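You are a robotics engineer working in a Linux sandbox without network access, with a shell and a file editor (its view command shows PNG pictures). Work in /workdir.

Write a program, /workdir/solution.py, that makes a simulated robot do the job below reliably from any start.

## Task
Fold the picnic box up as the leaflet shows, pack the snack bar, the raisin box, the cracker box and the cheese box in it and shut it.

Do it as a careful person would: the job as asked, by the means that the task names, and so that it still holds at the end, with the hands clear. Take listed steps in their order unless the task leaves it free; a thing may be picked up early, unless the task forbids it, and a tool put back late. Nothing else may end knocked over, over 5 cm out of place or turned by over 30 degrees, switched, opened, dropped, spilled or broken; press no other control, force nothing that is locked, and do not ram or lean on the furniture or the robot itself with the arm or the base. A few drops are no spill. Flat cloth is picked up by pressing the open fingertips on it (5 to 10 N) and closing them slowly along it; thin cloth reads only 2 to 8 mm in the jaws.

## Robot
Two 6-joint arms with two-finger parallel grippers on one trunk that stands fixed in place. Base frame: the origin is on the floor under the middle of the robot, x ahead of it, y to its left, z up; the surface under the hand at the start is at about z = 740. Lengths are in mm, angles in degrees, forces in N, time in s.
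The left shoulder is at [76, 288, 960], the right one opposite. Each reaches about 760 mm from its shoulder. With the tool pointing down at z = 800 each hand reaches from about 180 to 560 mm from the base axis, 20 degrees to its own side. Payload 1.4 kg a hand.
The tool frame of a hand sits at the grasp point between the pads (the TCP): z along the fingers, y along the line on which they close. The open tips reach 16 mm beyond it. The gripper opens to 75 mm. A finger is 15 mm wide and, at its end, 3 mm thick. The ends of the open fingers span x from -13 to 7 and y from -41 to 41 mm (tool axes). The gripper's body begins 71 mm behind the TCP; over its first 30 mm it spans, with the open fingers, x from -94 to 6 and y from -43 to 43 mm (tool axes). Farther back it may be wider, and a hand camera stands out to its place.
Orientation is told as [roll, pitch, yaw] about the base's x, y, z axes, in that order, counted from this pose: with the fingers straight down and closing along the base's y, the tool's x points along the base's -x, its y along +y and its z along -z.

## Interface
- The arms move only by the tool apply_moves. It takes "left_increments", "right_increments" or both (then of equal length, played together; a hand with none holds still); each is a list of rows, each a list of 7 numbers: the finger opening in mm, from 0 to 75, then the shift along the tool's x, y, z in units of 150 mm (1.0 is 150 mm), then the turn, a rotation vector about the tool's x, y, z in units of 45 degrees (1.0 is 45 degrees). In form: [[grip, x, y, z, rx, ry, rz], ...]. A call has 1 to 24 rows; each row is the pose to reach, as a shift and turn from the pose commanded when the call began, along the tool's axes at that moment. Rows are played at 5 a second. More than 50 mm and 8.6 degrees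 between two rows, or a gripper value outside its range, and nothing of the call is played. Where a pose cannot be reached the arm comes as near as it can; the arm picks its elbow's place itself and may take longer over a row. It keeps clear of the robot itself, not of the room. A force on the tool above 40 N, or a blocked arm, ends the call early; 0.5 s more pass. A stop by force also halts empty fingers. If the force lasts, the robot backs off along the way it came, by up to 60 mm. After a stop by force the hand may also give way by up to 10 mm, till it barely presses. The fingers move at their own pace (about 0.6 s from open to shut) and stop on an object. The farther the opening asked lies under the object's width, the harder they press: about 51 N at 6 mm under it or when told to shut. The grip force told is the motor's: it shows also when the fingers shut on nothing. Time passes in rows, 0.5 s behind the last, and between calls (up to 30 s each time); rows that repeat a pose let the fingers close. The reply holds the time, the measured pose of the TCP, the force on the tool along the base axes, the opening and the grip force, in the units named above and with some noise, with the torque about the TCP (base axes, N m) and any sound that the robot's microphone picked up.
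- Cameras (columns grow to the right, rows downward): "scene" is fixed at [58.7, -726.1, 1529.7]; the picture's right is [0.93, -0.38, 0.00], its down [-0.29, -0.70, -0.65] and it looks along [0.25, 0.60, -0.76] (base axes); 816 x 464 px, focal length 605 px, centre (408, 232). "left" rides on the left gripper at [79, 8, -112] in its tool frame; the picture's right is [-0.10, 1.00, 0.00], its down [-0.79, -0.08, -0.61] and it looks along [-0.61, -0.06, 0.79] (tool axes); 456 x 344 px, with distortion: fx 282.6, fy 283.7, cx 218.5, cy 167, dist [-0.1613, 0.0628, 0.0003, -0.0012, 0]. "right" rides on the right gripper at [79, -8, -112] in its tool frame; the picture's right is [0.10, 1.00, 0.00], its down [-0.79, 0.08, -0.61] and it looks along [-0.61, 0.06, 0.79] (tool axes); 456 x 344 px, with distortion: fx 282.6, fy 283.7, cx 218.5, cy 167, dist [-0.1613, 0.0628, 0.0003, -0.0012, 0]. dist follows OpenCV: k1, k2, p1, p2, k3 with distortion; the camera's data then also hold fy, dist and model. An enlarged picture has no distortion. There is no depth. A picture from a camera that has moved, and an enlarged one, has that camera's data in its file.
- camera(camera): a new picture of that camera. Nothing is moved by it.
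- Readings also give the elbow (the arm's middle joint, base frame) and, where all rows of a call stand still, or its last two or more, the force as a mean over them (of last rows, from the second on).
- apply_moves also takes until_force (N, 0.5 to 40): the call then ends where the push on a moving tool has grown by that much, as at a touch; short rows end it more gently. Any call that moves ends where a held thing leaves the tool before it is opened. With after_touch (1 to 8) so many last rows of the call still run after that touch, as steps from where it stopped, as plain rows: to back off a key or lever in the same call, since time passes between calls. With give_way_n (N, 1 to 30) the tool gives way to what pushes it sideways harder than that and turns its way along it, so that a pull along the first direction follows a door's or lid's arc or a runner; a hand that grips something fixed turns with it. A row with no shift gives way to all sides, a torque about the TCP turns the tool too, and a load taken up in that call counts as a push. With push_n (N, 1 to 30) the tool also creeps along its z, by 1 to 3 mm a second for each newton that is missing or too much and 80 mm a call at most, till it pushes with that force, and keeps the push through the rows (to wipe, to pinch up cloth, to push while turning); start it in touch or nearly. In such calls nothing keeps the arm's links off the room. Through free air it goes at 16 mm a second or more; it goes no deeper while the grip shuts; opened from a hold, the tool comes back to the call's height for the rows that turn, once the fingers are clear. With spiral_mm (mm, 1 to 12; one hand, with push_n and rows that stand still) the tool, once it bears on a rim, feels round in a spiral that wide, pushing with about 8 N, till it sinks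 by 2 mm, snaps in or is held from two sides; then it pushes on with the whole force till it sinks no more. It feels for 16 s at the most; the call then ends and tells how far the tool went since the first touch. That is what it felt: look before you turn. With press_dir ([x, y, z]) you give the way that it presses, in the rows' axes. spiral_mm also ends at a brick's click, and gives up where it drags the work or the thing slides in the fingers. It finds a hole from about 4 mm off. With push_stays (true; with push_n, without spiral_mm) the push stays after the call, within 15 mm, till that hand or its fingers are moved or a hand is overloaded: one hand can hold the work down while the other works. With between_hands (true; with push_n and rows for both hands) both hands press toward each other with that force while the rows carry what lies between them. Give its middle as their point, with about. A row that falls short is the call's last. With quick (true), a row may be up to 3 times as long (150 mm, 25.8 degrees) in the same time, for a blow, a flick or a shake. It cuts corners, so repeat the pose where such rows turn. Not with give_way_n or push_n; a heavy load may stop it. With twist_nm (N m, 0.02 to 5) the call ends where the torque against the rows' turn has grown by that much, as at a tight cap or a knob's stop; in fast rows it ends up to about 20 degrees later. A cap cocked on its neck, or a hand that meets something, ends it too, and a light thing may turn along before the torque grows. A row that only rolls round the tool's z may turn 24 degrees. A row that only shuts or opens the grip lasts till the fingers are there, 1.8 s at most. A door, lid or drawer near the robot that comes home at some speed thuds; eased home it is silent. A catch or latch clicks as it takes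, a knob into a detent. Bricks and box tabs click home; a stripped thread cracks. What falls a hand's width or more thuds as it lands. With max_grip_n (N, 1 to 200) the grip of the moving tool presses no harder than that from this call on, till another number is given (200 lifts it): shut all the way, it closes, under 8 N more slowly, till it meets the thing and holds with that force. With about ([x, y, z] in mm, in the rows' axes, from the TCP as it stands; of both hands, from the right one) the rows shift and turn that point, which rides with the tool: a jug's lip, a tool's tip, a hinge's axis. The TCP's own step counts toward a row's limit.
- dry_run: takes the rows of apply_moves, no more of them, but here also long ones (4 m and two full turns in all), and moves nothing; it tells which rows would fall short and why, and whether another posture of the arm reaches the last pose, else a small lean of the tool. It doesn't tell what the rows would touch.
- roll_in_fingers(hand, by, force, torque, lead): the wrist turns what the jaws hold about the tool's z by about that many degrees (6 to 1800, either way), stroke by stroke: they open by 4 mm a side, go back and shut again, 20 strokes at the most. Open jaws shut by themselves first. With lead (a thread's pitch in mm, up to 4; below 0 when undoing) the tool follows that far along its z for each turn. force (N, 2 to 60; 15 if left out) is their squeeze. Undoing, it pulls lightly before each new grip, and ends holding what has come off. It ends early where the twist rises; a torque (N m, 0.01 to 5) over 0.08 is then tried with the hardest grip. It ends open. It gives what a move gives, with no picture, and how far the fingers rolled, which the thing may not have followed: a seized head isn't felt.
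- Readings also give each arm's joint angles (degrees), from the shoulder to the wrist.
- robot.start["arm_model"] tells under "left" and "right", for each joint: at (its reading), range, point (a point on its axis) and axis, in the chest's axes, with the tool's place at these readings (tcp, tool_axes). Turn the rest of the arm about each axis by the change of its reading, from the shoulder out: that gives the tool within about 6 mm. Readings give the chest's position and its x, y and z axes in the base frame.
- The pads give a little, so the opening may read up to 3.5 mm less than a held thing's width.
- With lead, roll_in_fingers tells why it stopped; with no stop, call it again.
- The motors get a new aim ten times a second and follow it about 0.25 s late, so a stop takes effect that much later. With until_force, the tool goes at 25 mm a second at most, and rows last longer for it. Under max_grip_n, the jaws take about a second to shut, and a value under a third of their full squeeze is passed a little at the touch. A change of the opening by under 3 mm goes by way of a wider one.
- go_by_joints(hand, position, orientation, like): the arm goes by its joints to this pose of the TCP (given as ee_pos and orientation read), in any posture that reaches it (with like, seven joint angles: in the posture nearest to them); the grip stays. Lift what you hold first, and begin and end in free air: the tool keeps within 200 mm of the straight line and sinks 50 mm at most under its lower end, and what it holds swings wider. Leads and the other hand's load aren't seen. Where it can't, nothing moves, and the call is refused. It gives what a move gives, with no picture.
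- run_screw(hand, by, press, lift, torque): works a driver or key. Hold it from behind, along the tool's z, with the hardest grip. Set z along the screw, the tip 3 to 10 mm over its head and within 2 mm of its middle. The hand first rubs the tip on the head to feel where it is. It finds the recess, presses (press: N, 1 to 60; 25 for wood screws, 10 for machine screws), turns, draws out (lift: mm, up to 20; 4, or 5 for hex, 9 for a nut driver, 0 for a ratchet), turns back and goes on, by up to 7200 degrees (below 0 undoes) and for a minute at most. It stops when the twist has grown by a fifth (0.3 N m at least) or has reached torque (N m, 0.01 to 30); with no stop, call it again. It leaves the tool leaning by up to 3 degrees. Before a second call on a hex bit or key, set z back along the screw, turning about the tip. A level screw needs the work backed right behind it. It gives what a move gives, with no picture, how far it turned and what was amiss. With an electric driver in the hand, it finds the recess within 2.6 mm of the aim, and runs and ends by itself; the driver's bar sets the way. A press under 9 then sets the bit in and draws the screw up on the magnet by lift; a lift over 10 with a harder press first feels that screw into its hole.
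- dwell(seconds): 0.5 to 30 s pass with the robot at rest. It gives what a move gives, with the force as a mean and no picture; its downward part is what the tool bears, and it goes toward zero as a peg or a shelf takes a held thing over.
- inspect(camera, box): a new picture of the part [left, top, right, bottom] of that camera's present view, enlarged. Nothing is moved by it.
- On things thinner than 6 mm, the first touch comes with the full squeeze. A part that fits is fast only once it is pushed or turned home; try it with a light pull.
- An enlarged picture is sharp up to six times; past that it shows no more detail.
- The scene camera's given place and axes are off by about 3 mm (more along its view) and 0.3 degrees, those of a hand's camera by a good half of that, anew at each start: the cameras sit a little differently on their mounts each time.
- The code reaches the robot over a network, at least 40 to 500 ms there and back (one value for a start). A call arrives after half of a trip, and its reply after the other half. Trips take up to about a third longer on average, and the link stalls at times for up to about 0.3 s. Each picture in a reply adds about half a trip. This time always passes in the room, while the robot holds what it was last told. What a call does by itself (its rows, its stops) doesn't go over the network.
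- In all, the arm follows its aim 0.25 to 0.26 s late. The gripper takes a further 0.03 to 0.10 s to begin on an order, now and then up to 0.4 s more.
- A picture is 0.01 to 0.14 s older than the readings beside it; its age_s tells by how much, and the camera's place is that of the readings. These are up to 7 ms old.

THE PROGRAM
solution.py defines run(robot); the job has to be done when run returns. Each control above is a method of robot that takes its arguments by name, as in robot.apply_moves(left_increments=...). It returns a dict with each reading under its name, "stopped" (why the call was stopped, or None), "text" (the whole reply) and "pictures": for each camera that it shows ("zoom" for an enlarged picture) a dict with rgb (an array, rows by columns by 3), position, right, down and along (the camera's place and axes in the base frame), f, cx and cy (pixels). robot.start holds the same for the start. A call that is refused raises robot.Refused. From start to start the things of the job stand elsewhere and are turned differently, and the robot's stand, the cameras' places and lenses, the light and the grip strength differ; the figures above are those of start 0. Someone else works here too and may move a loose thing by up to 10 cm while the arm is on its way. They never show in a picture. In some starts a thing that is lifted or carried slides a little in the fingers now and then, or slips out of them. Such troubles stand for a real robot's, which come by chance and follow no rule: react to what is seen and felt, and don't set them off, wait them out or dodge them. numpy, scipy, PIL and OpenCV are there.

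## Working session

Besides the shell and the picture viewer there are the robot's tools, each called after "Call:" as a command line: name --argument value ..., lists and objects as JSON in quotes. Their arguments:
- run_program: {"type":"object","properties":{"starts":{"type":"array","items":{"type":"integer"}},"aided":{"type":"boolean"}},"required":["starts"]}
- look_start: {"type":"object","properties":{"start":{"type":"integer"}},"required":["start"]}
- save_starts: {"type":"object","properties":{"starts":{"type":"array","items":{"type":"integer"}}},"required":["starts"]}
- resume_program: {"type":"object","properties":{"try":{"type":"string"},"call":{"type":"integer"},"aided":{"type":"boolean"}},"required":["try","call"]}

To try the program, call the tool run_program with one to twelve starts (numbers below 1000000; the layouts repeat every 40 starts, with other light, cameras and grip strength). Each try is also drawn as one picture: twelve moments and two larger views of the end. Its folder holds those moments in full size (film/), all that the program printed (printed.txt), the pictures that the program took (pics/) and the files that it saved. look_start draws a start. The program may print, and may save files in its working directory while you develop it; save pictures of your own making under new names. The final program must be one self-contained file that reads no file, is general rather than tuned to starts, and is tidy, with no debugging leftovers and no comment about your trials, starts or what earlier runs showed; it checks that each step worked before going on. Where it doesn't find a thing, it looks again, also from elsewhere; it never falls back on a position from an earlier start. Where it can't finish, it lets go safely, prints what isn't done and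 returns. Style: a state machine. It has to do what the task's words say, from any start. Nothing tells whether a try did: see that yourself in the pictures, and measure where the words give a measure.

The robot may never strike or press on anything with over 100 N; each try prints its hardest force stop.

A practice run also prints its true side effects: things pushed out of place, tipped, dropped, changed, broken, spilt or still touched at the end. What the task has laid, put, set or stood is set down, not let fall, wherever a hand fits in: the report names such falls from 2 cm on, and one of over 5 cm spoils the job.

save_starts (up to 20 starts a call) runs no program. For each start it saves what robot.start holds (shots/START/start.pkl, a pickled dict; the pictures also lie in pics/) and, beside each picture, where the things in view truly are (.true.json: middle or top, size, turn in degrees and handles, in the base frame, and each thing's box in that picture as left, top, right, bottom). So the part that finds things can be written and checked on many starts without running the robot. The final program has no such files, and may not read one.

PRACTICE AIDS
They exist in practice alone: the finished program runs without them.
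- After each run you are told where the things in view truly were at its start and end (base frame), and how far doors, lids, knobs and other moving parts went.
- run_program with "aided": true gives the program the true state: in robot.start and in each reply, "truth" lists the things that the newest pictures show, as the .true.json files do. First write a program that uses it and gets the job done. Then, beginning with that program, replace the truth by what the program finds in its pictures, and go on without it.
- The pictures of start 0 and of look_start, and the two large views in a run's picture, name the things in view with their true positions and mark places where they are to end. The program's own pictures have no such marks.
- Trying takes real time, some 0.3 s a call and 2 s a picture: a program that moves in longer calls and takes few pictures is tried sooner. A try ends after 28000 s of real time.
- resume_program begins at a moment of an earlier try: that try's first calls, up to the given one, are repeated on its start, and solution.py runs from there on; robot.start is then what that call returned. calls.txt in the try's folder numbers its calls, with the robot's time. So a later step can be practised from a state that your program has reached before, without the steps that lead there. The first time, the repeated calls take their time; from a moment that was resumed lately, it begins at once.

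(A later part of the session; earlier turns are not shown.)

```bash
cd /workdir; cat src/view.py src/hand.py
```

```text
def chroma(rgb):
    r, g, b = cv2.GaussianBlur(rgb.astype(np.float32), (0, 0), 0.7).transpose(2, 0, 1)
    return np.log((r + 6) / (b + 6)), np.log((g + 6) / (r + 6)), (r + g + b) / 3, (r + g) / 2 - b


def colour_cast(rgb):
    """How far a camera's picture of the blue table is off its plain colour; None if it shows too little of it."""
    warm, green, light, _ = chroma(rgb)
    blue = (green - warm > 0.14) & (light > 40)
    if blue.mean() < 0.05:
        return None
    return np.median(warm[blue]) + 0.25, np.median(green[blue]) - 0.15


class View:
    """One picture with its camera; R takes the base frame to the camera's axes."""

    def __init__(self, picture, cast=None):
        self.rgb = picture["rgb"]
        self.R = Rot.from_matrix([picture["right"], picture["down"], picture["along"]]).as_matrix()
        self.p = np.array(picture["position"], float)
        self.f = vec(picture["f"], picture.get("fy", picture["f"]))
        self.centre = vec(picture["cx"], picture["cy"]) - 0.5
        self.dist = np.array(picture.get("dist", np.zeros(5)), float)
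        self.size = vec(*self.rgb.shape[1::-1])
        cast = cast or colour_cast(self.rgb) or (0, 0)
        warm, green, self.light, self.yellow = chroma(self.rgb)
        self.warm, self.green = warm - cast[0], green - cast[1]
        self.card = ((self.warm > 0.65) & (self.green > -0.45) & (self.green < -0.08)).astype(np.float32)
        self.table = ((self.green - self.warm > 0.2) & (self.warm > -0.6) & (self.green < 0.32)).astype(np.float32)

    def project(self, points, R=None, p=None):
        """Pixels of these points, and which of them lie in the picture."""
        c = (points - (self.p if p is None else p)) @ (self.R if R is None else R).T
        xy = c[:, :2] / np.maximum(c[:, 2:], 1.0)
        r2 = (xy * xy).sum(1, keepdims=True)
        k1, k2, p1, p2, _ = self.dist
        near = np.minimum(r2, 2.0)
        swirl = 2 * xy[:, :1] * xy[:, 1:] * vec(p1, p2) + (near + 2 * xy * xy) * vec(p2, p1)
        px = (xy * (1 + k1 * near + k2 * near * near) + swirl) * self.f + self.centre
        return px, (c[:, 2] > 20) & (r2[:, 0] < 2) & (px > 2).all(1) & (px < self.size - 3).all(1)

    def rays(self, px):
        K = np.array([[self.f[0], 0, self.centre[0]], [0, self.f[1], self.centre[1]], [0, 0, 1]])
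        xy = cv2.undistortPoints(np.asarray(px, float).reshape(-1, 1, 2), K, self.dist).reshape(-1, 2)
        return np.c_[xy, np.ones(len(xy))] @ self.R

    def on_level(self, px, z):
        d = self.rays(px)
        return self.p + d * ((z - self.p[2]) / d[:, 2:])


def sample(image, px):
    px = px.astype(np.float32)
    if px.ndim == 2:
        return image[tuple(np.clip(np.round(px[:, ::-1]).astype(int), 0, np.array(image.shape[:2]) - 1).T)]
    return cv2.remap(image, px[..., 0], px[..., 1], cv2.INTER_LINEAR, borderMode=cv2.BORDER_REPLICATE)


def depth_to_card(origin, points, Rs, ts, skip=None):
    """For the ray to each point, the share of its length at which it first meets a panel."""
    first = np.full(len(points), np.inf)
    for i, name in enumerate(NAMES):
        o, d = (origin - ts[i]) @ Rs[i], (points - origin) @ Rs[i]
        k = (BOARD / 2 - o[2]) / np.where(np.abs(d[:, 2]) < 1e-6, 1e-6, d[:, 2])
        hit = (k > 0) & within(PANELS[name][3], o[:2] + k[:, None] * d[:, :2], 0.5)
        if skip is not None:
            hit &= skip != i
        first = np.where(hit, np.minimum(first, k), first)
    return first


def find_edges(view, box, reach, R=None, p=None):
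    """Look for the box's outline within reach (mm) of where it is expected: panels, flat points, pixels, normals."""
    eye = view.p if p is None else p
    Rs, ts = box.frames()
    Rp, tp = Rs[EDGE_PANEL], ts[EDGE_PANEL]
    above = np.einsum("ij,ij->i", eye - tp, Rp[:, :, 2]) - BOARD / 2
    flat = np.c_[EDGE_AT, np.where(above > 0, BOARD, 0.0)]
    points = np.einsum("nij,nj->ni", Rp, flat) + tp
    out = np.einsum("nij,nj->ni", Rp[:, :, :2], EDGE_NORMAL)
    px, seen = view.project(points, R, p)
    far = np.linalg.norm(points - eye, axis=1)
    along = view.project(points + np.cross(Rp[:, :, 2], out), R, p)[0] - px
    normal = np.c_[along[:, 1], -along[:, 0]] / (np.linalg.norm(along, axis=1)[:, None] + 1e-9)
    across = ((view.project(points + out, R, p)[0] - px) * normal).sum(1)
    normal *= np.sign(across)[:, None]
    scale = view.f[0] / far
    seen &= np.abs(across) > 0.2 * scale
    seen &= depth_to_card(eye, points, Rs, ts, EDGE_PANEL) > 1 - 4 / far
    seen &= np.isinf(depth_to_card(eye, points + 6 * out, Rs, ts))
    i = np.flatnonzero(seen)
    if len(i) == 0:
        return i, flat[i], px[i], normal[i], scale[i]
    span = np.clip(reach * scale[i], 2.5, 60)[:, None]
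    steps = np.arange(-int(span.max()) - 2, int(span.max()) + 3, 1.0)
    line = px[i, None] + normal[i, None] * steps[:, None]
    drop = sample(view.yellow, line - 0.7 * normal[i, None]) - sample(view.yellow, line + 0.7 * normal[i, None])
    beyond = line + normal[i, None] * (3 + 2.2 * scale[i, None, None])
    good = (sample(view.card, line - 2.5 * normal[i, None]) > 0.5) & (sample(view.table, beyond) > 0.5)
    score = np.where(good & (np.abs(steps) <= span), drop * np.exp(-0.5 * (steps / span) ** 2), 0)
    k = np.clip(score.argmax(1), 1, len(steps) - 2)
    a, b, c = (drop[np.arange(len(i)), k + j] for j in (-1, 0, 1))
    shift = steps[k] + np.clip(0.5 * (a - c) / np.minimum(a - 2 * b + c, -1e-3), -1, 1)
    found = score.max(1) > 7
    i, shift = i[found], shift[found]
    return EDGE_PANEL[i], flat[i], px[i] + normal[i] * shift[:, None], normal[i], scale[i]


def edge_errors(view, edges, frames, R=None, p=None):
    """How far the outline lies from the edges found, in units of what is to be expected."""
    panel, flat, px, normal, scale = edges
    points = np.einsum("nij,nj->ni", frames[0][panel], flat) + frames[1][panel]
    return ((view.project(points, R, p)[0] - px) * normal).sum(1) / np.hypot(0.5, 0.5 * scale)


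def settle(errors, x, spread, soft=1.5, rounds=3):
    """Robust least squares of errors(x), with x held to zero by its spread; also gives the weight of the result."""
    for _ in range(rounds):
        e = errors(x)
        J = np.column_stack([(errors(x + d) - e) / 1e-3 for d in np.eye(len(x)) * 1e-3])
        w = 1 / (1 + (e / soft) ** 2)
        weight = J.T @ (J * w[:, None]) + np.diag(1 / spread ** 2)
        x = x - np.linalg.solve(weight, J.T @ (w * e) + x / spread ** 2)
    return x, weight


def agreement(view, box):
    """Card minus table inside the box's outline, counted in pixels."""
    mask = np.zeros(view.card.shape, np.uint8)
    for R, t, name in zip(*box.frames(), NAMES):
        corners = PANELS[name][3]
        rim = np.linspace(corners, np.roll(corners, -1, 0), 3, endpoint=False).transpose(1, 0, 2).reshape(-1, 2)
        px = view.project(np.c_[rim, np.full(len(rim), BOARD / 2)] @ R.T + t)[0]
        cv2.fillPoly(mask, [np.round(np.clip(px, -2000, 3000)).astype(np.int32)], 1)
    inside = mask > 0
    return view.card[inside].sum() - view.table[inside].sum()


def search_box(views, box, reach, turn):
    """The pose within this reach and turn of the given one that best fits the pictures, roughly, and how well."""
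    Rs, ts = Box(0, 0, 0, box.folds).frames()
    inner = np.einsum("nij,nj->ni", Rs[EDGE_PANEL, :, :2], EDGE_AT - 9 * EDGE_NORMAL) + ts[EDGE_PANEL]
    outer = np.einsum("nij,nj->ni", Rs[EDGE_PANEL, :, :2], EDGE_AT + 9 * EDGE_NORMAL) + ts[EDGE_PANEL]
    best, step = box.copy(), max(reach / 14, 4.0)
    while True:
        shifts = np.arange(-reach, reach + 0.1, step)
        shifts = np.array([(x, y, 0) for x in shifts for y in shifts]) + vec(best.x, best.y, 0)
        clear = [np.isinf(depth_to_card(v.p, outer @ rot(EZ, best.yaw).T + vec(best.x, best.y, 0), *best.frames())) for v in views]
        found = []
        for yaw in best.yaw + np.linspace(-turn, turn, 2 * int(np.ceil(turn * 3 / step)) + 1):
            score = np.zeros(len(shifts))
            for view, free in zip(views, clear):
                for points, sign in ((inner[::3], 1), (outer[free][::3], -1)):
                    px, seen = view.project((points @ rot(EZ, yaw).T + shifts[:, None]).reshape(-1, 3))
                    score += sign * (seen * sample(view.card - view.table, px)).reshape(len(shifts), -1).sum(1)
            found.append((score.max(), *shifts[score.argmax(), :2], yaw))
        score, best.x, best.y, best.yaw = max(found)
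        if step <= 4:
            return best, score
        reach, turn, step = 1.5 * step, step / 2, max(step / 3, 4.0)


def moved_camera(view, x):
    """The camera's axes and place after a shift and a turn (degrees) about a point before it."""
    turn = expm(np.radians(x[3:]))
    pivot = view.p + 150 * view.R[2]
    return view.R @ turn.T, pivot + x[:3] + turn @ (view.p - pivot)


def place_camera(view, box, spread):
    """Where a camera truly is, from the box's outline: its shift and turn, and the weight of that; None if it is not seen."""
    x, frames = np.zeros(6), box.frames()
    for reach in (36, 24, 12, 6, 3, 2):
        edges = find_edges(view, box, reach, *moved_camera(view, x))
        if len(edges[0]) < 35:
            return None
        x, weight = settle(lambda y: edge_errors(view, edges, frames, *moved_camera(view, y)), x, spread, max(1.5, reach / 2))
    if np.median(np.abs(edge_errors(view, edges, frames, *moved_camera(view, x)))) > 0.8:
        return None
    return x, weight


def fit_box(views, box, folds=(), reach=12.0, slack=15.0):
    """Fit the box's pose and these folds to its edges; gives the box, what is uncertain of each, and the edges that agree."""
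    spread = np.r_[slack, slack, slack / 3, np.full(len(folds), 12.0), np.tile([0.3, 0.3, 1.0, 0.3, 0.3, 0.3], len(views))]
    n = 3 + len(folds)

    def posed(x):
        new = Box(box.x + x[0], box.y + x[1], box.yaw + x[2], box.folds)
        new.folds.update({name: box.folds.get(name, 0.0) + d for name, d in zip(folds, x[3:])})
        return new, [moved_camera(v, y) for v, y in zip(views, x[n:].reshape(-1, 6))]

    def errors(x):
        new, cameras = posed(x)
        frames = new.frames()
        return np.concatenate([edge_errors(v, e, frames, *c) for v, e, c in zip(views, edges, cameras)])

    x = np.zeros(len(spread))
    for r in (reach, reach * 0.6, reach * 0.3, 2):
        new, cameras = posed(x)
        edges = [find_edges(v, new, max(r, 2), *c) for v, c in zip(views, cameras)]
        x, weight = settle(errors, x, spread, max(1.5, r / 2))
    doubt = np.sqrt(np.diag(np.linalg.inv(weight)))
    return posed(x)[0], dict(zip(("x", "y", "yaw", *folds), doubt)), int((np.abs(errors(x)) < 2).sum())


def read_pose(reading, name):
    turn = Rot.from_euler("xyz", reading[name + "_orientation"], degrees=True).as_matrix()
    return np.array(reading[name + "_ee_pos"], float), turn @ DOWN


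def find_tip(view, px):
    """The apex of a dark fingertip near this pixel, or None."""
    x, y = np.round(px).astype(int)
    patch = cv2.resize(view.light[y - 16:y + 20, x - 18:x + 18], None, fx=4, fy=4)
    finger, ground = np.percentile(patch[100:], 10), np.percentile(patch[:60], 25)
    if ground < 1.5 * finger + 5:
        return None
    labels = cv2.connectedComponents((patch < (finger + ground) / 2).astype(np.uint8))[1]
    mask = labels == np.bincount(labels[-1], minlength=2)[1:].argmax() + 1
    top = np.argmax(mask.sum(1) >= 12)
    if not 4 <= top < 100 or mask[top + 12].sum() > 48:
        return None
    return vec(x - 18, y - 16) + (vec(np.nonzero(mask[top:top + 10])[1].mean(), top) - 1.5) / 4


class Hand:
    """One arm with its gripper and camera, and what is known of the errors of its readings.

    The errors are: offsets of the six joints, a shift of the base, the sag of three joints, and the camera's seat."""

    SPREAD = vec(0.7, 0.7, 0.7, 3, 3, 3, 15, 5, 4, 0.4, 0.5, 0.5, 1.5, 1.5, 1.5, 0.25, 0.25, 0.25)
    STIFFNESS = vec(220, 280, 180, 25, 17, 7)

    def __init__(self, start, name):
        self.name, self.side = name, 1 if name == "left" else -1
        self.arm = Arm(start, name)
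        self.errors = np.zeros(len(self.SPREAD))
        self.aim = read_pose(start, name)
        self.q = self.arm.solve(*self.aim)[0]
        self.grip, self.goal = start[name + "_opening"], None
        view = View(start["pictures"][name])
        self.eye, self.eye_axes = (view.p - self.aim[0]) @ self.aim[1], view.R @ self.aim[1]
        self.cast = colour_cast(view.rgb)

    def true_pose(self, p, R, q, errors=None):
        """Where the tool truly is when it reads p and R, at the joint angles q."""
        e = self.errors if errors is None else errors
        p0, R0, points, dirs = self.arm.chain(q)
        masses = np.array([(points[1] + points[2]) / 2, (points[2] + points[3]) / 2, points[4], p0 + R0 @ vec(-43, 0, -130)])
        share = vec(1.4, 1.0, 0.45, 0.9) * (np.arange(6)[:, None] < vec(2, 3, 4, 6))
        lever = share @ masses - share.sum(1)[:, None] * points
        torque = 0.0098 * (lever[:, 0] * dirs[:, 1] - lever[:, 1] * dirs[:, 0])
        dq = e[:6] + vec(0, 0, 0, 0.2, 0.15, 0.2) * np.tanh(torque / 0.05)
        dq[1:4] += (e[9:12] + vec(0.2, 1.2, 0.3)) * torque[1:4] / vec(8, 5, 1.5)
        p1, R1 = self.arm.chain(q + dq)[:2]
        return p + p1 - p0 + e[6:9], R1 @ R0.T @ R

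    def command(self, p, R, q):
        """The pose to ask for so that the tool truly comes to p and R, its joint angles, and by how much they miss."""
        pc, Rc = p, R
        for _ in range(3):
            q, miss = self.arm.solve(pc, Rc, q)
            pt, Rt = self.true_pose(pc, Rc, q)
            pc, Rc = pc + p - pt, R @ Rt.T @ Rc
        return pc, Rot.from_matrix(Rc).as_matrix(), q, miss

    def pose(self):
        """The true pose that the hand is told to keep."""
        return self.goal or Pose(*self.true_pose(*self.aim, self.q), self.grip)

    def strain(self, q, force):
        """By how much the joints must be told to go on for the fingertips to push with this force."""
        p, R, points, dirs = self.arm.chain(q)
        return np.degrees(np.cross(dirs, p + 16 * R[:, 2] - points) @ force / 1000 / self.STIFFNESS)

    def balls(self, q=None, grip=None):
        q = self.q if q is None else q
        balls = arm_balls(self.arm, q + self.errors[:6], self.name, self.grip if grip is None else grip)
        return balls + np.r_[self.errors[6:9] - 3 * EZ, 0]

    def reading_of(self, view):
        R = view.R.T @ self.eye_axes
        p = view.p - R @ self.eye
        return p, R, self.arm.solve(p, R, self.q)[0]

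    def tip_pixels(self, view, errors):
        """Where the tips of the open fingers are to be seen."""
        tips = np.array([(4.7, -39.85, 16), (4.7, 39.85, 16)])
        return view.project(tips, self.eye_axes @ expm(np.radians(errors[15:18])), self.eye + errors[12:15])[0]

    def tips_in(self, views):
        """Where the tips of the open fingers are seen, or None."""
        found = [[find_tip(view, px) for px in self.tip_pixels(view, 0 * self.errors)] for view in views]
        found = [pair for pair in found if all(px is not None for px in pair)]
        return np.median(found, 0) if len(found) > 1 else None

    def camera(self, reading, errors=None):
        """The true axes and place of the hand's camera at this reading."""
        e = self.errors if errors is None else errors
        p, R = self.true_pose(*reading, e)
        return self.eye_axes @ expm(np.radians(e[15:18])) @ R.T, p + R @ (self.eye + e[12:15])


def calibrate(sightings, hands, box):
    """Find both arms' errors and the box's pose from where the cameras saw themselves to be.

    A sighting is (hand or None for the scene camera, reading, view, shift and turn, weight).
    Gives the box, the scene camera's shift and turn, and the worst disagreement left."""
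    n = len(Hand.SPREAD)
    spread = np.r_[Hand.SPREAD, Hand.SPREAD, 4, 4, 4, 0.3, 0.3, 0.3, 30, 30, 10]
    jitter = np.diag(vec(0.6, 0.6, 0.6, 0.2, 0.2, 0.2) ** 2)
    views = [[s[2] for s in sightings if s[0] is hand] for hand in hands]
    tips = [hand.tips_in(seen) for hand, seen in zip(hands, views)]
    roots = [np.linalg.cholesky(np.linalg.inv(np.linalg.inv(s[4]) + jitter)).T for s in sightings]

    def errors(x):
        turn, centre, out = rot(EZ, x[-1]), box.at(0, 0, 0), []
        for (hand, reading, view, moved, _), root in zip(sightings, roots):
            if hand is None:
                R, p = view.R @ expm(np.radians(x[2 * n + 3:2 * n + 6])).T, view.p + x[2 * n:2 * n + 3]
            else:
                R, p = hand.camera(reading, x[hands.index(hand) * n:][:n])
            R, p = R @ turn, centre + turn.T @ (p - centre - vec(x[-3], x[-2], 0))
            model = np.r_[p + 150 * R[2] - view.p - 150 * view.R[2], np.degrees(cv2.Rodrigues(R.T @ view.R)[0].ravel())]
            out.append(root @ (model - moved))
        for i, hand in enumerate(hands):
            if tips[i] is not None:
                out.append((hand.tip_pixels(views[i][0], x[i * n:][:n]) - tips[i]).ravel() / 0.7)
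        return np.concatenate(out)

    x = settle(errors, np.zeros(len(spread)), spread, 50, 2)[0]
    x = settle(errors, x, spread, 3, 2)[0]
    for i, hand in enumerate(hands):
        hand.errors = x[i * n:][:n]
    return Box(box.x + x[-3], box.y + x[-2], box.yaw + x[-1]), x[2 * n:2 * n + 6], np.abs(errors(x)).max()
```

```bash
cd /workdir; cat src/rig.py src/job.py
```

```text
class Rig:
    """Moves the two hands and takes pictures, in true poses, and knows what is in the way."""

    MARGINS = vec(18, 14, 45, 60, 14, 25)

    def __init__(self, robot):
        self.robot, self.reading = robot, robot.start
        self.hands = [Hand(robot.start, name) for name in HANDS]
        self.scene_error = np.zeros(6)
        self.box, self.snacks, self.leaflet = None, {}, None

    def other(self, hand):
        return self.hands[hand is self.hands[0]]

    def play(self, rows, **options):
        """Play rows of (joint angles, opening) for each hand; False if the robot stopped on the way."""
        count = max(len(r) for r in rows.values())
        rows = {hand: r + r[-1:] * (count - len(r)) for hand, r in rows.items()}
        size = int(np.ceil(count / np.ceil(count / 24)))
        for first in range(0, count, size):
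            call = {}
            for hand, r in rows.items():
                (p0, R0), hand.goal = hand.aim, None
                call[hand.name + "_increments"] = []
                for hand.q, hand.grip in r[first:first + size]:
                    hand.aim = p, R = hand.arm.chain(hand.q)[:2]
                    row = np.r_[np.clip(hand.grip, 0, 75), (p - p0) @ R0 / 150, np.degrees(logm(R0.T @ R)) / 45]
                    call[hand.name + "_increments"].append(row.tolist())
            self.reading = self.robot.apply_moves(**call, **options)
            if self.reading["stopped"] or any("out of reach" in key for key in self.reading):
                for hand in rows:
                    self.take_reading(hand)
                return False
        return True

    def take_reading(self, hand):
        hand.q = hand.arm.solve(*read_pose(self.reading, hand.name), hand.q)[0]
        hand.aim = hand.arm.chain(hand.q)[:2]

    def joint_rows(self, hand, stops, step=44, turn=8.2):
        """Rows that lead by straight lines of the joints through these (joint angles, opening)."""
        rows = []
        for (q0, g0), (q1, g1) in zip(stops, stops[1:]):
            poses = [hand.arm.chain(q0 + (q1 - q0) * k)[:2] for k in np.linspace(0, 1, 5)]
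            need = max(max(np.linalg.norm(b[0] - a[0]) / step, np.degrees(np.linalg.norm(logm(a[1].T @ b[1]))) / turn)
                       for a, b in zip(poses, poses[1:]))
            n = max(1, int(np.ceil(4 * need)))
            rows += [(q0 + (q1 - q0) * k / n, g0 + (g1 - g0) * k / n) for k in range(1, n + 1)]
        return rows

    def move(self, paths, step=20.0, turn=6.0, **options):
        """Lead each hand by straight lines through its poses, all in step."""
        stops = {hand: [(hand.q, hand.grip)] for hand in paths}
        legs = [list(zip([hand.pose()] + path, path)) for hand, path in paths.items()]
        for pairs in zip(*legs):
            need = max(max(np.linalg.norm(b.p - a.p) / step, np.degrees(np.linalg.norm(logm(a.R.T @ b.R))) / turn,
                           np.linalg.norm((b.push - a.push) * vec(1, 1, 0.4)) / 2.5) for a, b in pairs)
            n = max(1, int(np.ceil(need - 0.01)))
            for hand, (a, b) in zip(paths, pairs):
                for k in np.arange(1, n + 1) / n:
                    q = hand.command(a.p + (b.p - a.p) * k, a.R @ expm(logm(a.R.T @ b.R) * k), stops[hand][-1][0])[2]
                    stops[hand].append((q + hand.strain(q, a.push + (b.push - a.push) * k), a.grip + (b.grip - a.grip) * k))
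        done = self.play({hand: self.joint_rows(hand, s) for hand, s in stops.items()}, **options)
        for hand, path in paths.items():
            hand.goal = path[-1] if done else None
        return done

    def felt_pose(self, hand):
        """The true pose of the hand by its last reading."""
        return Pose(*hand.true_pose(*read_pose(self.reading, hand.name), hand.q), self.reading[hand.name + "_opening"])

    def force(self, hand):
        return np.array(self.reading[hand.name + "_wrist_force"])

    def lag(self, hand):
        """How far the hand is from where it is told to be."""
        return read_pose(self.reading, hand.name)[0] - hand.aim[0]

    def true_up(self, hand):
        """In free air: make up for what the hand has fallen short of its command."""
        if np.linalg.norm(self.lag(hand)) > 3.5:
            goal = hand.q, hand.grip
            self.take_reading(hand)
            self.play({hand: self.joint_rows(hand, [(hand.q, hand.grip), goal])})

    def set_grip(self, hand, grip, **options):
        return self.play({hand: [(hand.q, grip)] * 2}, **options)

    def wait(self, seconds):
        self.reading = self.robot.dwell(seconds=seconds)

    def room(self, hand, q, grip, others=None):
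        """The arm's distances from table, box, stand, other arm, snacks and leaflet."""
        balls = hand.balls(q, grip)
        out = np.full(6, 500.0)
        out[0] = (balls[:, 2] - balls[:, 3]).min() - TABLE
        out[2] = stand_gap(balls[4:])
        out[3] = gap(balls, self.other(hand).balls() if others is None else others)
        if self.box is not None:
            out[1] = card_gaps(balls[6:], self.box).min()
        if self.snacks:
            out[4] = gap(balls, np.vstack([snack.balls() for snack in self.snacks.values()]))
        if self.leaflet is not None:
            out[5] = gap(balls, self.leaflet)
        return out

    def reach(self, hand, pose, miss=1.5):
        """Joint angles for a pose, or None if the arm can't take it."""
        q, off = hand.command(pose.p, pose.R, hand.arm.q0)[2:]
        return q if off <= miss else None

    def plan(self, hand, pose):
        """Rows that take the hand through free air to a pose, or None."""
        here, start = hand.pose(), (hand.q, hand.grip)
        goal = (hand.command(pose.p, pose.R, hand.arm.q0)[2], pose.grip)
        others = self.other(hand).balls()
        least = np.minimum(self.MARGINS, np.minimum(self.room(hand, *start, others), self.room(hand, *goal, others)) - 2)

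        def aside(a, shift):
            return hand.command(a.p + shift, a.R, hand.arm.q0)[2], a.grip

        def free(a, b):
            n = int(np.abs(b[0] - a[0]).max() / 2.5) + 2
            shares = sorted(np.arange(1, n + 1) / n, key=lambda k: abs(k - 0.5))
            return all((self.room(hand, a[0] + (b[0] - a[0]) * k, a[1] + (b[1] - a[1]) * k, others) >= least).all() for k in shares)

        shifts = [vec(x, hand.side * y, z) for x, y, z in ((0, 0, 45), (0, 45, 45), (0, 0, 100), (-50, 60, 80), (0, 130, 90), (-60, 0, 170), (0, 200, 160))]
        leave = [start] + [s for s in (aside(here, d) for d in shifts + [-70 * here.R[:, 2]]) if free(start, s)]
        enter = [goal] + [s for s in (aside(pose, d) for d in shifts + [-70 * pose.R[:, 2]]) if free(s, goal)]
        home = (hand.command(*self.rest_pose(hand)[:2], hand.arm.q0)[2], pose.grip)
        ways = [[start, a] + via + [b, goal] for a in leave for b in enter for via in ([], [home])]
        for way in sorted(ways, key=lambda w: sum(np.abs(b[0] - a[0]).max() for a, b in zip(w, w[1:]))):
            if all(free(a, b) for a, b in zip(way[1:-2], way[2:-1])):
                return self.joint_rows(hand, way[:1] + [b for a, b in zip(way, way[1:]) if b is not a])
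        return None

    def rest_pose(self, hand, grip=None):
        return Pose(vec(310, hand.side * 460, 900), axes(-EZ, vec(-1, hand.side * 0.3, 0)), hand.grip if grip is None else grip)

    def travel(self, goals, **options):
        """Take hands through free air to their poses: together if they keep clear of each other, else in turn."""
        plans = {hand: self.plan(hand, pose) for hand, pose in goals.items()}
        if len(plans) == 2:
            (a, rows_a), (b, rows_b) = plans.items()
            if not (rows_a and rows_b) or any(
                    gap(a.balls(*rows_a[min(i, len(rows_a) - 1)]), b.balls(*rows_b[min(i, len(rows_b) - 1)])) < self.MARGINS[3]
                    for i in range(max(len(rows_a), len(rows_b)))):
                for hand in sorted(goals, key=lambda h: -gap(h.balls(self.reach(h, goals[h], 50)), self.other(h).balls())):
                    self.travel({hand: goals[hand]}, **options)
                return
        if not all(plans.values()):
            raise Trouble("no free way for the %s hand" % next(iter(plans)).name)
        if not self.play(plans, **options):
            raise Trouble("a hand was stopped on its way")

    def look(self, hand, true=True):
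        """A picture of a hand's camera, or of the scene camera for None."""
        name = hand.name if hand else "scene"
        picture = self.robot.camera(camera=name)["pictures"][name]
        if hand is None:
            view = View(picture)
            if true:
                view.R, view.p = view.R @ expm(np.radians(self.scene_error[3:])).T, view.p + self.scene_error[:3]
            return view
        hand.cast = hand.cast or colour_cast(picture["rgb"])
        view = View(picture, hand.cast)
        if true:
            view.R, view.p = hand.camera(hand.reading_of(view))
        return view


def tool_axes(box, side, out, front=0.0, camera=180.0):
    """Tool axes for a hand whose wrist leans outward and toward the box's front by these angles.

    The camera lies toward the front at 180 degrees and outward at 90."""
    up = box.way(-np.tan(np.radians(front)), side * np.tan(np.radians(out)), 1)
    return axes(-up, box.way(np.cos(np.radians(camera)), side * np.sin(np.radians(camera)), 0))


def tip_at(point, R, grip=0.0, finger=None):
    """The pose that puts the fingers' end at a point; with a direction for finger, the end of the finger on that side."""
    across = 0.0 if finger is None else np.sign(R[:, 1] @ finger) * grip / 2
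    return Pose(point - R @ vec(-1.5, across, 16), R, grip)


def shifted(pose, shift):
    return pose._replace(p=pose.p + shift)


def pushing(pose, force):
    return pose._replace(push=force)


def blend(x, table):
    """The row of a table for this value of its first column."""
    table = np.array(table, float)
    return [np.interp(x, table[:, 0], column) for column in table.T[1:]]


def cos(deg):
    return np.cos(np.radians(deg))


def sin(deg):
    return np.sin(np.radians(deg))


class Job(Rig):
    """The state machine: each state is a method that returns the name of the next."""

    WORK_X = 400.0

    def __init__(self, robot):
        super().__init__(robot)
        self.worker = self.hands[0]

    def note(self, *words):
        pass

    # ---- seeing

    def measure(self, views, *folds, reach=12.0):
        """Bring the box's pose and these folds up to date from pictures."""
        box = self.box.copy()
        for name in folds:
            tries = []
            for angle in self.box.folds.get(name, 0.0) + np.arange(-80, 41, 5.0):
                box.folds[name] = angle
                tries.append((sum(agreement(v, box) for v in views) - 2 * abs(angle - self.box.folds.get(name, 0.0)), angle))
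            box.folds[name] = max(t for t in tries if t[1] > -6)[1]
        box, doubt, count = fit_box(views, box, folds, reach)
        self.note("measure", count, {k: round(v, 1) for k, v in doubt.items()}, views=views, box=box)
        self.box = box

    def view_pose(self, hand, u, v, out, front, camera, distance):
        """A pose from which the hand's camera looks at a point of the table, given in the base's axes from the box's middle."""
        R = tool_axes(Box(0, 0, 0), hand.side, out, front, camera)
        eye = vec(self.box.x + u, self.box.y + hand.side * v, TABLE) - distance * R @ vec(-0.37, 0, 0.93)
        return Pose(eye - R @ hand.eye, R, 75.0)

    def survey(self):
        """Find the blank."""
        self.travel({hand: self.rest_pose(hand, 75.0) for hand in self.hands})
        scene = self.look(None)
        self.box = fit_box([scene], search_box([scene], Box(360, 0, 0), 200, 42)[0])[0]
        return "calibrate"

    def calibrate(self):
        """Look at the blank from several postures and learn the errors of both arms from it."""
        scene = self.look(None, False)
        sightings = [(None, None, scene, *place_camera(scene, self.box, vec(15, 15, 15, 2, 2, 2)))]
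        for view in ((0, 90, 12, 0, 90, 330), (-60, 130, 20, 25, 110, 275), (10, 160, 5, 0, 140, 290),
                     (110, 130, 20, 0, 180, 260), (70, 110, 42, 0, 180, 295), (150, 120, 15, 30, 170, 280)):
            goals = {}
            for hand in self.hands:
                for away in (0, 40, 80, 120):
                    pose = self.view_pose(hand, view[0] + away, *view[1:])
                    q = self.reach(hand, pose, 8)
                    if q is not None and (self.room(hand, q, 75)[[0, 2, 5]] > (75, 50, 30)).all():
                        goals[hand] = pose
                        break
            self.travel(goals)
            self.wait(0.5)
            for hand in goals:
                seen = self.look(hand, False)
                found = place_camera(seen, self.box, vec(15, 15, 15, 5, 5, 5))
                if found:
                    sightings.append((hand, hand.reading_of(seen), seen, *found))
        self.box, self.scene_error, worst = calibrate(sightings, self.hands, self.box)
        self.note("calibrated", len(sightings), worst)
        self.worker = self.hands[int(self.box.y < 0)]
        return "raise_back"

    # ---- holding

    def hold_pose(self, hand, place, z):
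        u, v, grip, out, front = place
        R = tool_axes(self.box, hand.side, out, front, 90)
        return tip_at(self.box.at(u, hand.side * v, BOARD + z + abs(R[2, 1]) * grip / 2), R, grip)

    def hold(self, hand, place, beside=None, force=26.0):
        """Press the box to the table with the fingertips, while the other hand goes to a pose beside it."""
        self.travel({hand: self.hold_pose(hand, place, 14), **({self.other(hand): beside} if beside else {})})
        self.true_up(hand)
        pose = self.hold_pose(hand, place, -1)
        self.move({hand: [pose, pushing(pose, -0.6 * force * EZ)]}, 4)
        self.note("hold", self.force(hand), self.box.local(self.felt_pose(hand).p) - self.box.local(pose.p))
        self.move({hand: [pushing(pose, -np.clip(1.6 * force - self.force(hand)[2], 0, 1.4 * force) * EZ)]})
        self.note("hold", self.force(hand), self.box.local(self.felt_pose(hand).p) - self.box.local(pose.p))

    def let_go(self, hand):
        pose = pushing(hand.pose(), np.zeros(3))
        self.move({hand: [pose, shifted(pose, 18 * EZ)]}, 9)

    # ---- folding

    def edge_pose(self, hand, flap, lift, gap=0.0, z=0.0, push=0.0, down=0.0):
        """One finger pad beside the side edge of a flap whose edge is lifted by so much."""
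        slope = 0.0
        if flap == "wing":
            u, v, front = 66.5 + np.sqrt(130 ** 2 - lift ** 2), 151, 18
        else:
            u, hinge, length, front = (-92, 105, 62.2, 0) if flap == "front ear" else (0, 108.2, 130.8, 0)
            v, slope = hinge + np.sqrt(length ** 2 - lift ** 2), lift / length
        pose = tip_at(self.box.at(u, hand.side * (v + gap), lift + z + front / 10), tool_axes(self.box, hand.side, 15, front), 40.0, self.box.way(0, hand.side, 0))
        return pushing(pose, self.box.way(0, -hand.side * push, -slope * push - down))

    def pry(self, hand, flap, force, top):
        """Lift the edge of a flat flap by the friction of one finger pad, far enough for it to stay off the table."""
        def at(*args):
            return self.edge_pose(hand, flap, *args)

        self.move({hand: [at(0, 7, 6)]}, 10)
        self.true_up(hand)
        self.move({hand: [at(0, 6, 2), at(0, 5, -3), at(0, 0, -2.5, force, 1), at(0, 0, -2.5, force, 1)]}, 5)
        self.note("pry in")
        self.move({hand: [at(0, 0, -1.5, force, 0.5)] + [at(z, 0, 0, force, -min(z / 6, 2)) for z in np.r_[0:10:1.3, 12:top + 1:2.4]]})
        self.wait(1.0)
        self.note("pry top")
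        self.move({hand: [at(top), at(top, 18), at(35, 22)]}, 9)

    def pry_up(self, hand, flap, place, crease, force, top, least):
        self.hold(self.other(hand), place, self.edge_pose(hand, flap, 0, 18, 35))
        self.measure([self.look(hand)])
        for _ in range(4):
            self.pry(hand, flap, force, top)
            self.box.folds[crease] = 1.5 * least
            self.measure([self.look(hand)], crease)
            if self.box.folds[crease] > least:
                return
        raise Trouble("the %s does not come off the table" % flap)

    def fork_pose(self, hand, end, angle, along, grip, below=0.0):
        """The fingers astride the ear of a wall at this angle, the lower one just under it."""
        radial = self.box.way(end * cos(angle), 0, sin(angle))
        R = axes(tool_axes(self.box, hand.side, 55, 12 if end > 0 else 0)[:, 2], -end * radial)
        outward = unit(radial * (radial @ R[:, 2]) - R[:, 2])
        under = unit(np.cross(radial, outward)) * -end * hand.side
        point = self.box.at(end * 66.5, hand.side * 105, BOARD / 2) + 38 * radial + along * outward + 3 * under - below * EZ
        return tip_at(point, R, grip, under)

    def lift_wall(self, end, top):
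        """Raise the back wall (end 1) or the front wall (end -1) by its ear."""
        hand, name = self.worker, "back" if end > 0 else "front"
        start = self.fork_pose(hand, end, 0, 17, 30)
        outside = shifted(start, self.box.way(0, hand.side * 62, 0))
        self.move({hand: [shifted(outside, 25 * EZ), shifted(outside, 3 * EZ)]}, 14, 8)
        self.true_up(hand)
        self.move({hand: [start]}, 8)
        self.note("fork open")
        self.move({hand: [self.fork_pose(hand, end, 0, 17, grip) for grip in (22, 14, 6, 6)]})
        self.note("fork")

        def lifting(angle, force):
            return pushing(self.fork_pose(hand, end, angle, 17, 6), force * self.box.way(-end * sin(angle), -0.3 * hand.side, cos(angle)))

        self.move({hand: [lifting(a, min(6, a / 2)) for a in range(2, top + 1, 4)]})
        self.wait(2)
        self.note("top")
        self.look(hand)
        rest = self.box.folds[name] = 0.5 * top - 4
        self.move({hand: [self.fork_pose(hand, end, a, 17, 20, 1) for a in np.linspace(top, rest, 7)] + [self.fork_pose(hand, end, rest, 85, 24, 2)]})

    def wall_pose(self, hand, end, angle, force=0.0, aside=0.0):
        """The shut fingers behind the back wall (end 1) or the front wall (end -1), with that wall at this angle."""
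        if end > 0:
            radius, behind, v, *lean = blend(angle, ((5, 125, 7, 92, 52, 25, 165), (45, 110, 7, 84, 50, 15, 170), (95, 52, 7, 84, 44, 5, 178), (140, 50, 4, 84, 34, 0, 180)))
        else:
            radius, behind, v, *lean = blend(angle, ((10, 58, 7, 75, 20, 28, 90), (25, 52, 12, 75, 20, 28, 90), (70, 48, 5, 75, 20, 26, 90), (100, 50, 3, 80, 20, 15, 100), (140, 50, 2, 85, 22, 5, 120)))
        normal = self.box.way(-end * sin(angle), 0, cos(angle))
        point = self.box.at(end * (66.5 + radius * cos(angle)), hand.side * (v + aside), BOARD / 2 + radius * sin(angle)) - behind * normal
        return pushing(tip_at(point, tool_axes(self.box, hand.side, *lean)), force * 50 / radius * normal)

    def push_wall(self, end, first, top):
        hand, name = self.worker, "back" if end > 0 else "front"
        self.note("behind")
        for part in np.array_split(np.linspace(first + 4, top, int(top - first) // 5), 3):
            self.move({hand: [self.wall_pose(hand, end, a, min(6, (a - first) / 3)) for a in part]})
            self.note("at", part[-1])
        self.wait(6)
        self.note("raised")
        rest = self.box.folds[name] = 0.58 * min(top, 141)
        self.move({hand: [self.wall_pose(hand, end, a) for a in np.linspace(top - 10, rest - 18, 6)] + [self.wall_pose(hand, end, rest - 18, 0, 100)]})
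        self.measure([self.look(hand)], name)

    def raise_back(self):
        self.pry_up(self.worker, "wing", (30, 25, 50, 18, 0), "back", 8, 55, 6)
        self.let_go(self.other(self.worker))
        return "crease_back"

    def crease_back(self):
        hand = self.worker
        self.hold(self.other(hand), (-42, 25, 24, 15, 15), shifted(self.wall_pose(hand, 1, 6, 0, 85), 20 * EZ))
        self.move({hand: [self.wall_pose(hand, 1, 6, 0, 75), self.wall_pose(hand, 1, 6, 0, 45), self.wall_pose(hand, 1, 14, 0, 10), self.wall_pose(hand, 1, 22)]}, 8)
        self.push_wall(1, 22, 143)
        self.let_go(self.other(hand))
        return "raise_front"

    def raise_front(self):
        self.pry_up(self.worker, "front ear", (-15, 25, 60, 22, 0), self.worker.name + " front ear", 9, 38, 11)
        self.lift_wall(-1, 58)
        self.let_go(self.other(self.worker))
        return "crease_front"

    def crease_front(self):
        hand = self.worker
        first = self.wall_pose(hand, -1, 20)
        self.hold(self.other(hand), (18, 70, 24, 28, 0), shifted(first, self.box.way(-24, 0, 25)))
        self.measure([self.look(hand)], "front")
        first = self.wall_pose(hand, -1, 20)
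        self.move({hand: [shifted(first, self.box.way(-20, 0, 0)), first]}, 8)
        self.push_wall(-1, 20, 143)
        self.let_go(self.other(hand))
        return "done"
```

```bash
cd /workdir; cat src/dev.py mk.py src/exp.py; cat tmp/fake.py; cat tmp/zm.py; ls tmp
```

```text
# ---------------- development harness
import pickle, base64, zlib, time
TN = {'front wall': 'front', 'back wall': 'back', 'lid': 'lid', 'tuck flap': 'tuck', 'lid flap': 'tuck'}
for s_ in HANDS:
    TN.update({s_ + ' outer wall': s_ + ' outer', s_ + ' wall top': s_ + ' top', s_ + ' inner wall': s_ + ' inner', s_ + ' front ear': s_ + ' front ear', s_ + ' back ear': s_ + ' back ear', s_ + ' lid wing': s_ + ' wing'})
def short(n): return ''.join(w[0] for w in n.split()).upper() if ' ' in n else n[:2]
class Counted:
    def __init__(s, robot, n): s.robot, s.n, s.start, s.Refused, s.log, s.truth = robot, n, robot.start, robot.Refused, [], robot.start.get('truth', [])
    def __getattr__(s, name):
        def call(**kw):
            r = getattr(s.robot, name)(**kw); s.n += 1; s.truth = r.get('truth', s.truth)
            s.log.append((s.n, name, {k: v for k, v in r.items() if k not in ('pictures', 'arm_model')}, [h.q.copy() for h in s.job.hands]))
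            odd = [str(v)[:90] for k, v in r.items() if v and (k == 'stopped' or 'out of reach' in k or 'sound' in k or 'heard' in k)]
            if odd: print('   !', s.n, *odd)
            return r
        return call
def overlay(v, B, k=1):
    im = cv2.resize(v.rgb[:, :, ::-1], None, fx=k, fy=k, interpolation=cv2.INTER_CUBIC).copy(); Rs, ts = B.frames()
    for i, n in enumerate(NAMES):
        o = PANELS[n][3]; P = np.vstack([np.linspace(a, b, 8) for a, b in zip(o, np.roll(o, -1, 0))]); px, ok = v.project(np.c_[P, np.full(len(P), 1.5)] @ Rs[i].T + ts[i])
        q = np.round(((px + .5) * k - .5) * 16).astype(np.int32)
        for j in range(len(q) - 1):
            if ok[j] and ok[j + 1]: cv2.line(im, tuple(map(int, q[j])), tuple(map(int, q[j + 1])), (0, 0, 255), 1, cv2.LINE_AA, 4)
    return im
class Dev(Job):
    def note(self, *words, views=(), box=None, shot=None):
        R = self.robot; T = {t['name']: t for t in R.truth}; out = [R.n, *[round(float(w), 1) if isinstance(w, (float, np.floating)) else w.round(1).tolist() if isinstance(w, np.ndarray) else w for w in words]]
        if box is not None:
            out = out[:3] + ['est', round(box.x, 1), round(box.y, 1), round(box.yaw, 1), {short(k): round(float(a)) for k, a in box.folds.items() if k in words[2]}, 'sd', [float(x) for x in words[2].values()]]
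            for i, v in enumerate(views): cv2.imwrite('z%03d%s.png' % (R.n, 'abcd'[i]), overlay(v, box))
            pickle.dump(([(v.rgb, v.R, v.p, v.f, v.centre, v.dist) for v in views], vars(self.box), vars(box), R.truth), open('m%03d.pkl' % R.n, 'wb'))
        elif self.box is not None:
            h = self.worker; p, Rm = h.true_pose(*read_pose(self.reading, h.name), h.q); g = h.pose()
            out += ['tip', self.box.local(p + Rm @ vec(-1.5, 0, 16)).round().astype(int).tolist(), 'd', ((p + 16 * Rm[:, 2] - g.p - 16 * g.R[:, 2]) @ rot(EZ, self.box.yaw)).round().astype(int).tolist(), 'a', int(np.degrees(np.linalg.norm(logm(Rm.T @ g.R)))), 'F', [int(x) for x in self.reading[h.name + '_wrist_force']], 'H', int(self.reading[self.other(h).name + '_wrist_force'][2])]
        if 'picnic box' in T:
            b = T['picnic box']; out += ['|', int(b['centre'][0]), int(b['centre'][1]), int(b['yaw'] + 90), *(['tilt', b['tilt']] if b['tilt'] else [])]
            out += [' '.join('%s%d' % (short(TN.get(n[11:], n)), round(t['now'])) for n, t in T.items() if 'now' in t and abs(t['now']) > 1.9)]
        print(*out)
    def zoom(self, w=110, at=(0, 0, 40)):
        px = View(self.scene_picture).project(self.box.at(*at)[None])[0][0]
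        r = self.robot.inspect(camera='scene', box=[int(max(0, px[0] - w)), int(max(0, px[1] - w * .57)), int(min(816, px[0] + w)), int(min(464, px[1] + w * .57))])
        cv2.imwrite('z%03ds.png' % self.robot.n, r['pictures']['zoom']['rgb'][:, :, ::-1])
def pack(o):
    if isinstance(o, dict): return {k: pack(v) for k, v in o.items()}
    if isinstance(o, list): return [pack(v) for v in o]
    if isinstance(o, Pose): return ('POSE', tuple(o))
    if type(o).__name__ in ('Hand', 'Arm', 'Box', 'Snack'): return ('OBJ', type(o).__name__, pack(vars(o)))
    return o
def unpack(o):
    if isinstance(o, dict): return {k: unpack(v) for k, v in o.items()}
    if isinstance(o, list): return [unpack(v) for v in o]
    if isinstance(o, tuple) and len(o) == 2 and isinstance(o[0], str) and o[0] == 'POSE': return Pose(*o[1])
    if isinstance(o, tuple) and len(o) == 3 and isinstance(o[0], str) and o[0] == 'OBJ':
        x = object.__new__(globals()[o[1]]); vars(x).update(unpack(o[2])); return x
    return o
def run(robot):
    if SNAP:
        n, state, d = pickle.loads(zlib.decompress(base64.b64decode(SNAP))); job = object.__new__(Dev); vars(job).update(unpack(d))
        job.robot = Counted(robot, n); job.worker = job.hands[job.worker]; state = FIRST or state
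    else:
        job = Dev(Counted(robot, 0)); state = 'survey'; job.scene_picture = dict(robot.start['pictures']['scene'], rgb=np.zeros((464, 816, 3), np.uint8))
    job.robot.job = job
    for h in job.hands: vars(h).setdefault('goal', None)
    try:
        while True:
            d = {k: v for k, v in vars(job).items() if k != 'robot'}; d['worker'] = job.hands.index(job.worker); d['reading'] = {k: v for k, v in job.reading.items() if k not in ('pictures', 'truth', 'text')}
            open('snap_%s_%d.txt' % (state, job.robot.n), 'w').write(base64.b64encode(zlib.compress(pickle.dumps((job.robot.n, state, pack(d))))).decode())
            print('==', state, job.robot.n, 't', job.reading.get('time_s'))
            if state in ('done', LAST): break
            state = getattr(job, state)()
    except Trouble as e:
        print('TROUBLE', e)
    finally:
        pickle.dump(job.robot.log, open('log.pkl', 'wb'))
"""mk.py [LAST] [snapfile [FIRST]]: build a development solution.py"""
import sys,os
a=sys.argv[1:]+['']*3
src=''.join(open(f'/workdir/src/{n}.py').read() for n in('base','model','geo','view','hand','snack','rig','job') if os.path.exists(f'/workdir/src/{n}.py'))
src+=f"\nLAST={a[0]!r}\nFIRST={a[2]!r}\nSNAP={open(a[1]).read() if a[1] else ''!r}\n"+open('/workdir/src/dev.py').read()
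if a[2].startswith('exp'): src+='\n'+open('/workdir/src/exp.py').read()
open('/workdir/solution.py','w').write(src)
def exp(self):
    hand = self.other(self.worker); rng = np.random.default_rng(0)
    self.hold(hand, "floor front", self.rest_pose(self.worker)); q = hand.q.copy()
    for i in range(14):
        self.play({hand: [(q + rng.uniform(-1, 1, 6) * vec(.8, .4, .4, 2, 2, 3), hand.grip)] * 3})
    return 'done'
Dev.exp = exp
"""kinematic dry run: fake.py starts [first_state]"""
import sys,os,pickle,json,time
exec(''.join(open(f'/workdir/src/{n}.py').read() for n in('base','model','geo','view','hand','snack','rig','job') if os.path.exists(f'/workdir/src/{n}.py')))
class FakeRobot:
    class Refused(Exception): pass
    def __init__(s,S): s.start=S; s.t=0; s.P={h:read_pose(S,h) for h in HANDS}; s.n=0; s.g={h:75. for h in HANDS}
    def reading(s):
        r={'stopped':None}
        for h in HANDS: r.update({h+'_ee_pos':s.P[h][0],h+'_orientation':Rot.from_matrix(s.P[h][1]@DOWN).as_euler('xyz',degrees=True),h+'_wrist_force':[0,0,0],h+'_opening':s.g[h]})
        return r
    def apply_moves(s,**k):
        for h in HANDS:
            rows=k.get(h+'_increments')
            if rows:
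                p0,R0=s.P[h];a=(p0,R0);n=len(rows);assert n<=24
                for r in rows:
                    b=(p0+R0@np.array(r[1:4])*150,R0@expm(np.radians(np.array(r[4:])*45)));assert np.linalg.norm(b[0]-a[0])<50 and np.degrees(np.linalg.norm(logm(a[1].T@b[1])))<8.6;a=b
                s.P[h]=a;s.g[h]=r[0]
        s.t+=n*.2+.8;s.n+=1;return s.reading()
    def dwell(s,seconds): s.t+=seconds+.3;return s.reading()
class Fake(Job):
    def look(s,h,true=True): s.pics+=1;return None
    def measure(s,*a,**k): pass
    def note(s,*a,**k): pass
    def force(s,h): return -h.pose().push
    def play(s,rows,**o):
        n=max(len(r) for r in rows.values())
        for i in range(0,n,2):
            st={h:(rows[h][min(i,len(rows[h])-1)] if h in rows else (h.q,h.grip)) for h in s.hands}
            for h in rows:
                q,g=st[h];ob=s.other(h).balls(*st[s.other(h)]);r=s.room(h,q,g,ob);b=h.balls(q,g)
                s.low=np.minimum(s.low,[r[2],min(r[3]+30,gap(b[:17],ob),gap(b,ob[:17])),(b[:33,2]-b[:33,3]).min()-740,r[5]]);s.lim=np.minimum(s.lim,np.minimum(q-h.arm.lo,h.arm.hi-q))
        return super().play(rows,**o)
def make(k):
    S=pickle.load(open(f'/workdir/shots/{k}/start.pkl','rb'));T=json.load(open(f'/workdir/shots/{k}/pics/000_scene.true.json'));T={t['name']:t for t in (T.get('things',T) if isinstance(T,dict) else T)}
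    J=Fake(FakeRobot(S));b=T['picnic box'];J.box=Box(b['centre'][0],b['centre'][1],b['yaw']+90);J.pics=0;J.T=T
    for h in J.hands:
        def wrap(h=h,f=h.command):
            def c(p,R,q):
                o=f(p,R,q)
                if q is not h.arm.q0: J.miss=max(J.miss,o[3])
                return o
            h.command=c
        wrap()
    J.worker=J.hands[int(J.box.y<0)];J.low=np.full(4,999.);J.lim=np.full(6,999.);J.miss=0
    return J
def go(J,state,last='done',show=True):
    while state not in(last,'done'):
        J.low=np.full(4,999.);J.lim=np.full(6,999.);J.miss=0;t=J.robot.t;c=time.time()
        try: nxt=getattr(J,state)()
        except Trouble as e: nxt='done';print('  TROUBLE',state,e)
        bad=J.low[0]<42 or J.low[1]<55 or J.low[2]<6 or J.low[3]<15 or J.miss>6
        if show or bad: print(f'  {state:14s} t{J.robot.t-t:4.0f} cpu{time.time()-c:3.0f} stand/arm/table/leaf',J.low.round().astype(int),'lim',J.lim.round().astype(int),'miss',round(J.miss,1),'BAD' if bad else '')
        state=nxt
if __name__=='__main__':
    for k in eval(sys.argv[1]):
        J=make(k);print(k,round(J.box.x),round(J.box.y),round(J.box.yaw));go(J,sys.argv[2],sys.argv[3] if len(sys.argv)>3 else 'done',len(eval(sys.argv[1]))<4)
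import sys,glob,os;sys.path.insert(0,'/workdir/tmp')
from mont import *
d=sorted(glob.glob('/workdir/runs/*'))[-1]
sc=float(sys.argv[1]) if len(sys.argv)>1 else 0.5
fs=sorted(glob.glob(d+'/z*.png'))
if len(sys.argv)>2: fs=fs[int(sys.argv[2]):int(sys.argv[3])]
mont(fs,int(1650/(816*sc)),'/workdir/tmp/m1.png',sc,[os.path.basename(f)[:-4] for f in fs])
cal.pkl
chk.py
f2.py
f3.py
f4.py
fake.py
k1.py
m1.png
m2.png
mean.npy
mont.py
near.py
rect.py
t1.py
t2.py
t3.py
t4.py
t5.py
t6.py
t7.py
t8.py
t9.py
vis.py
zm.py
```

View /workdir/start0/pics/000_scene.png

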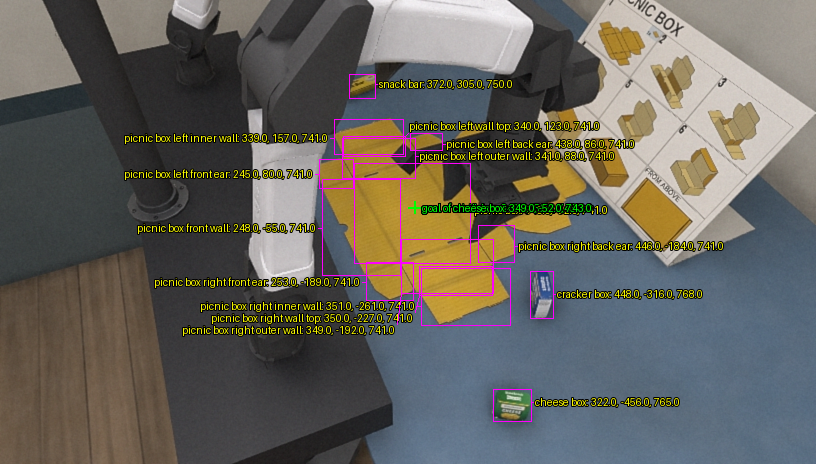

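```bash
cd /workdir; python3 mk.py done runs/026_start36/snap_raise_back_27.txt
```

```text
(no output)
```

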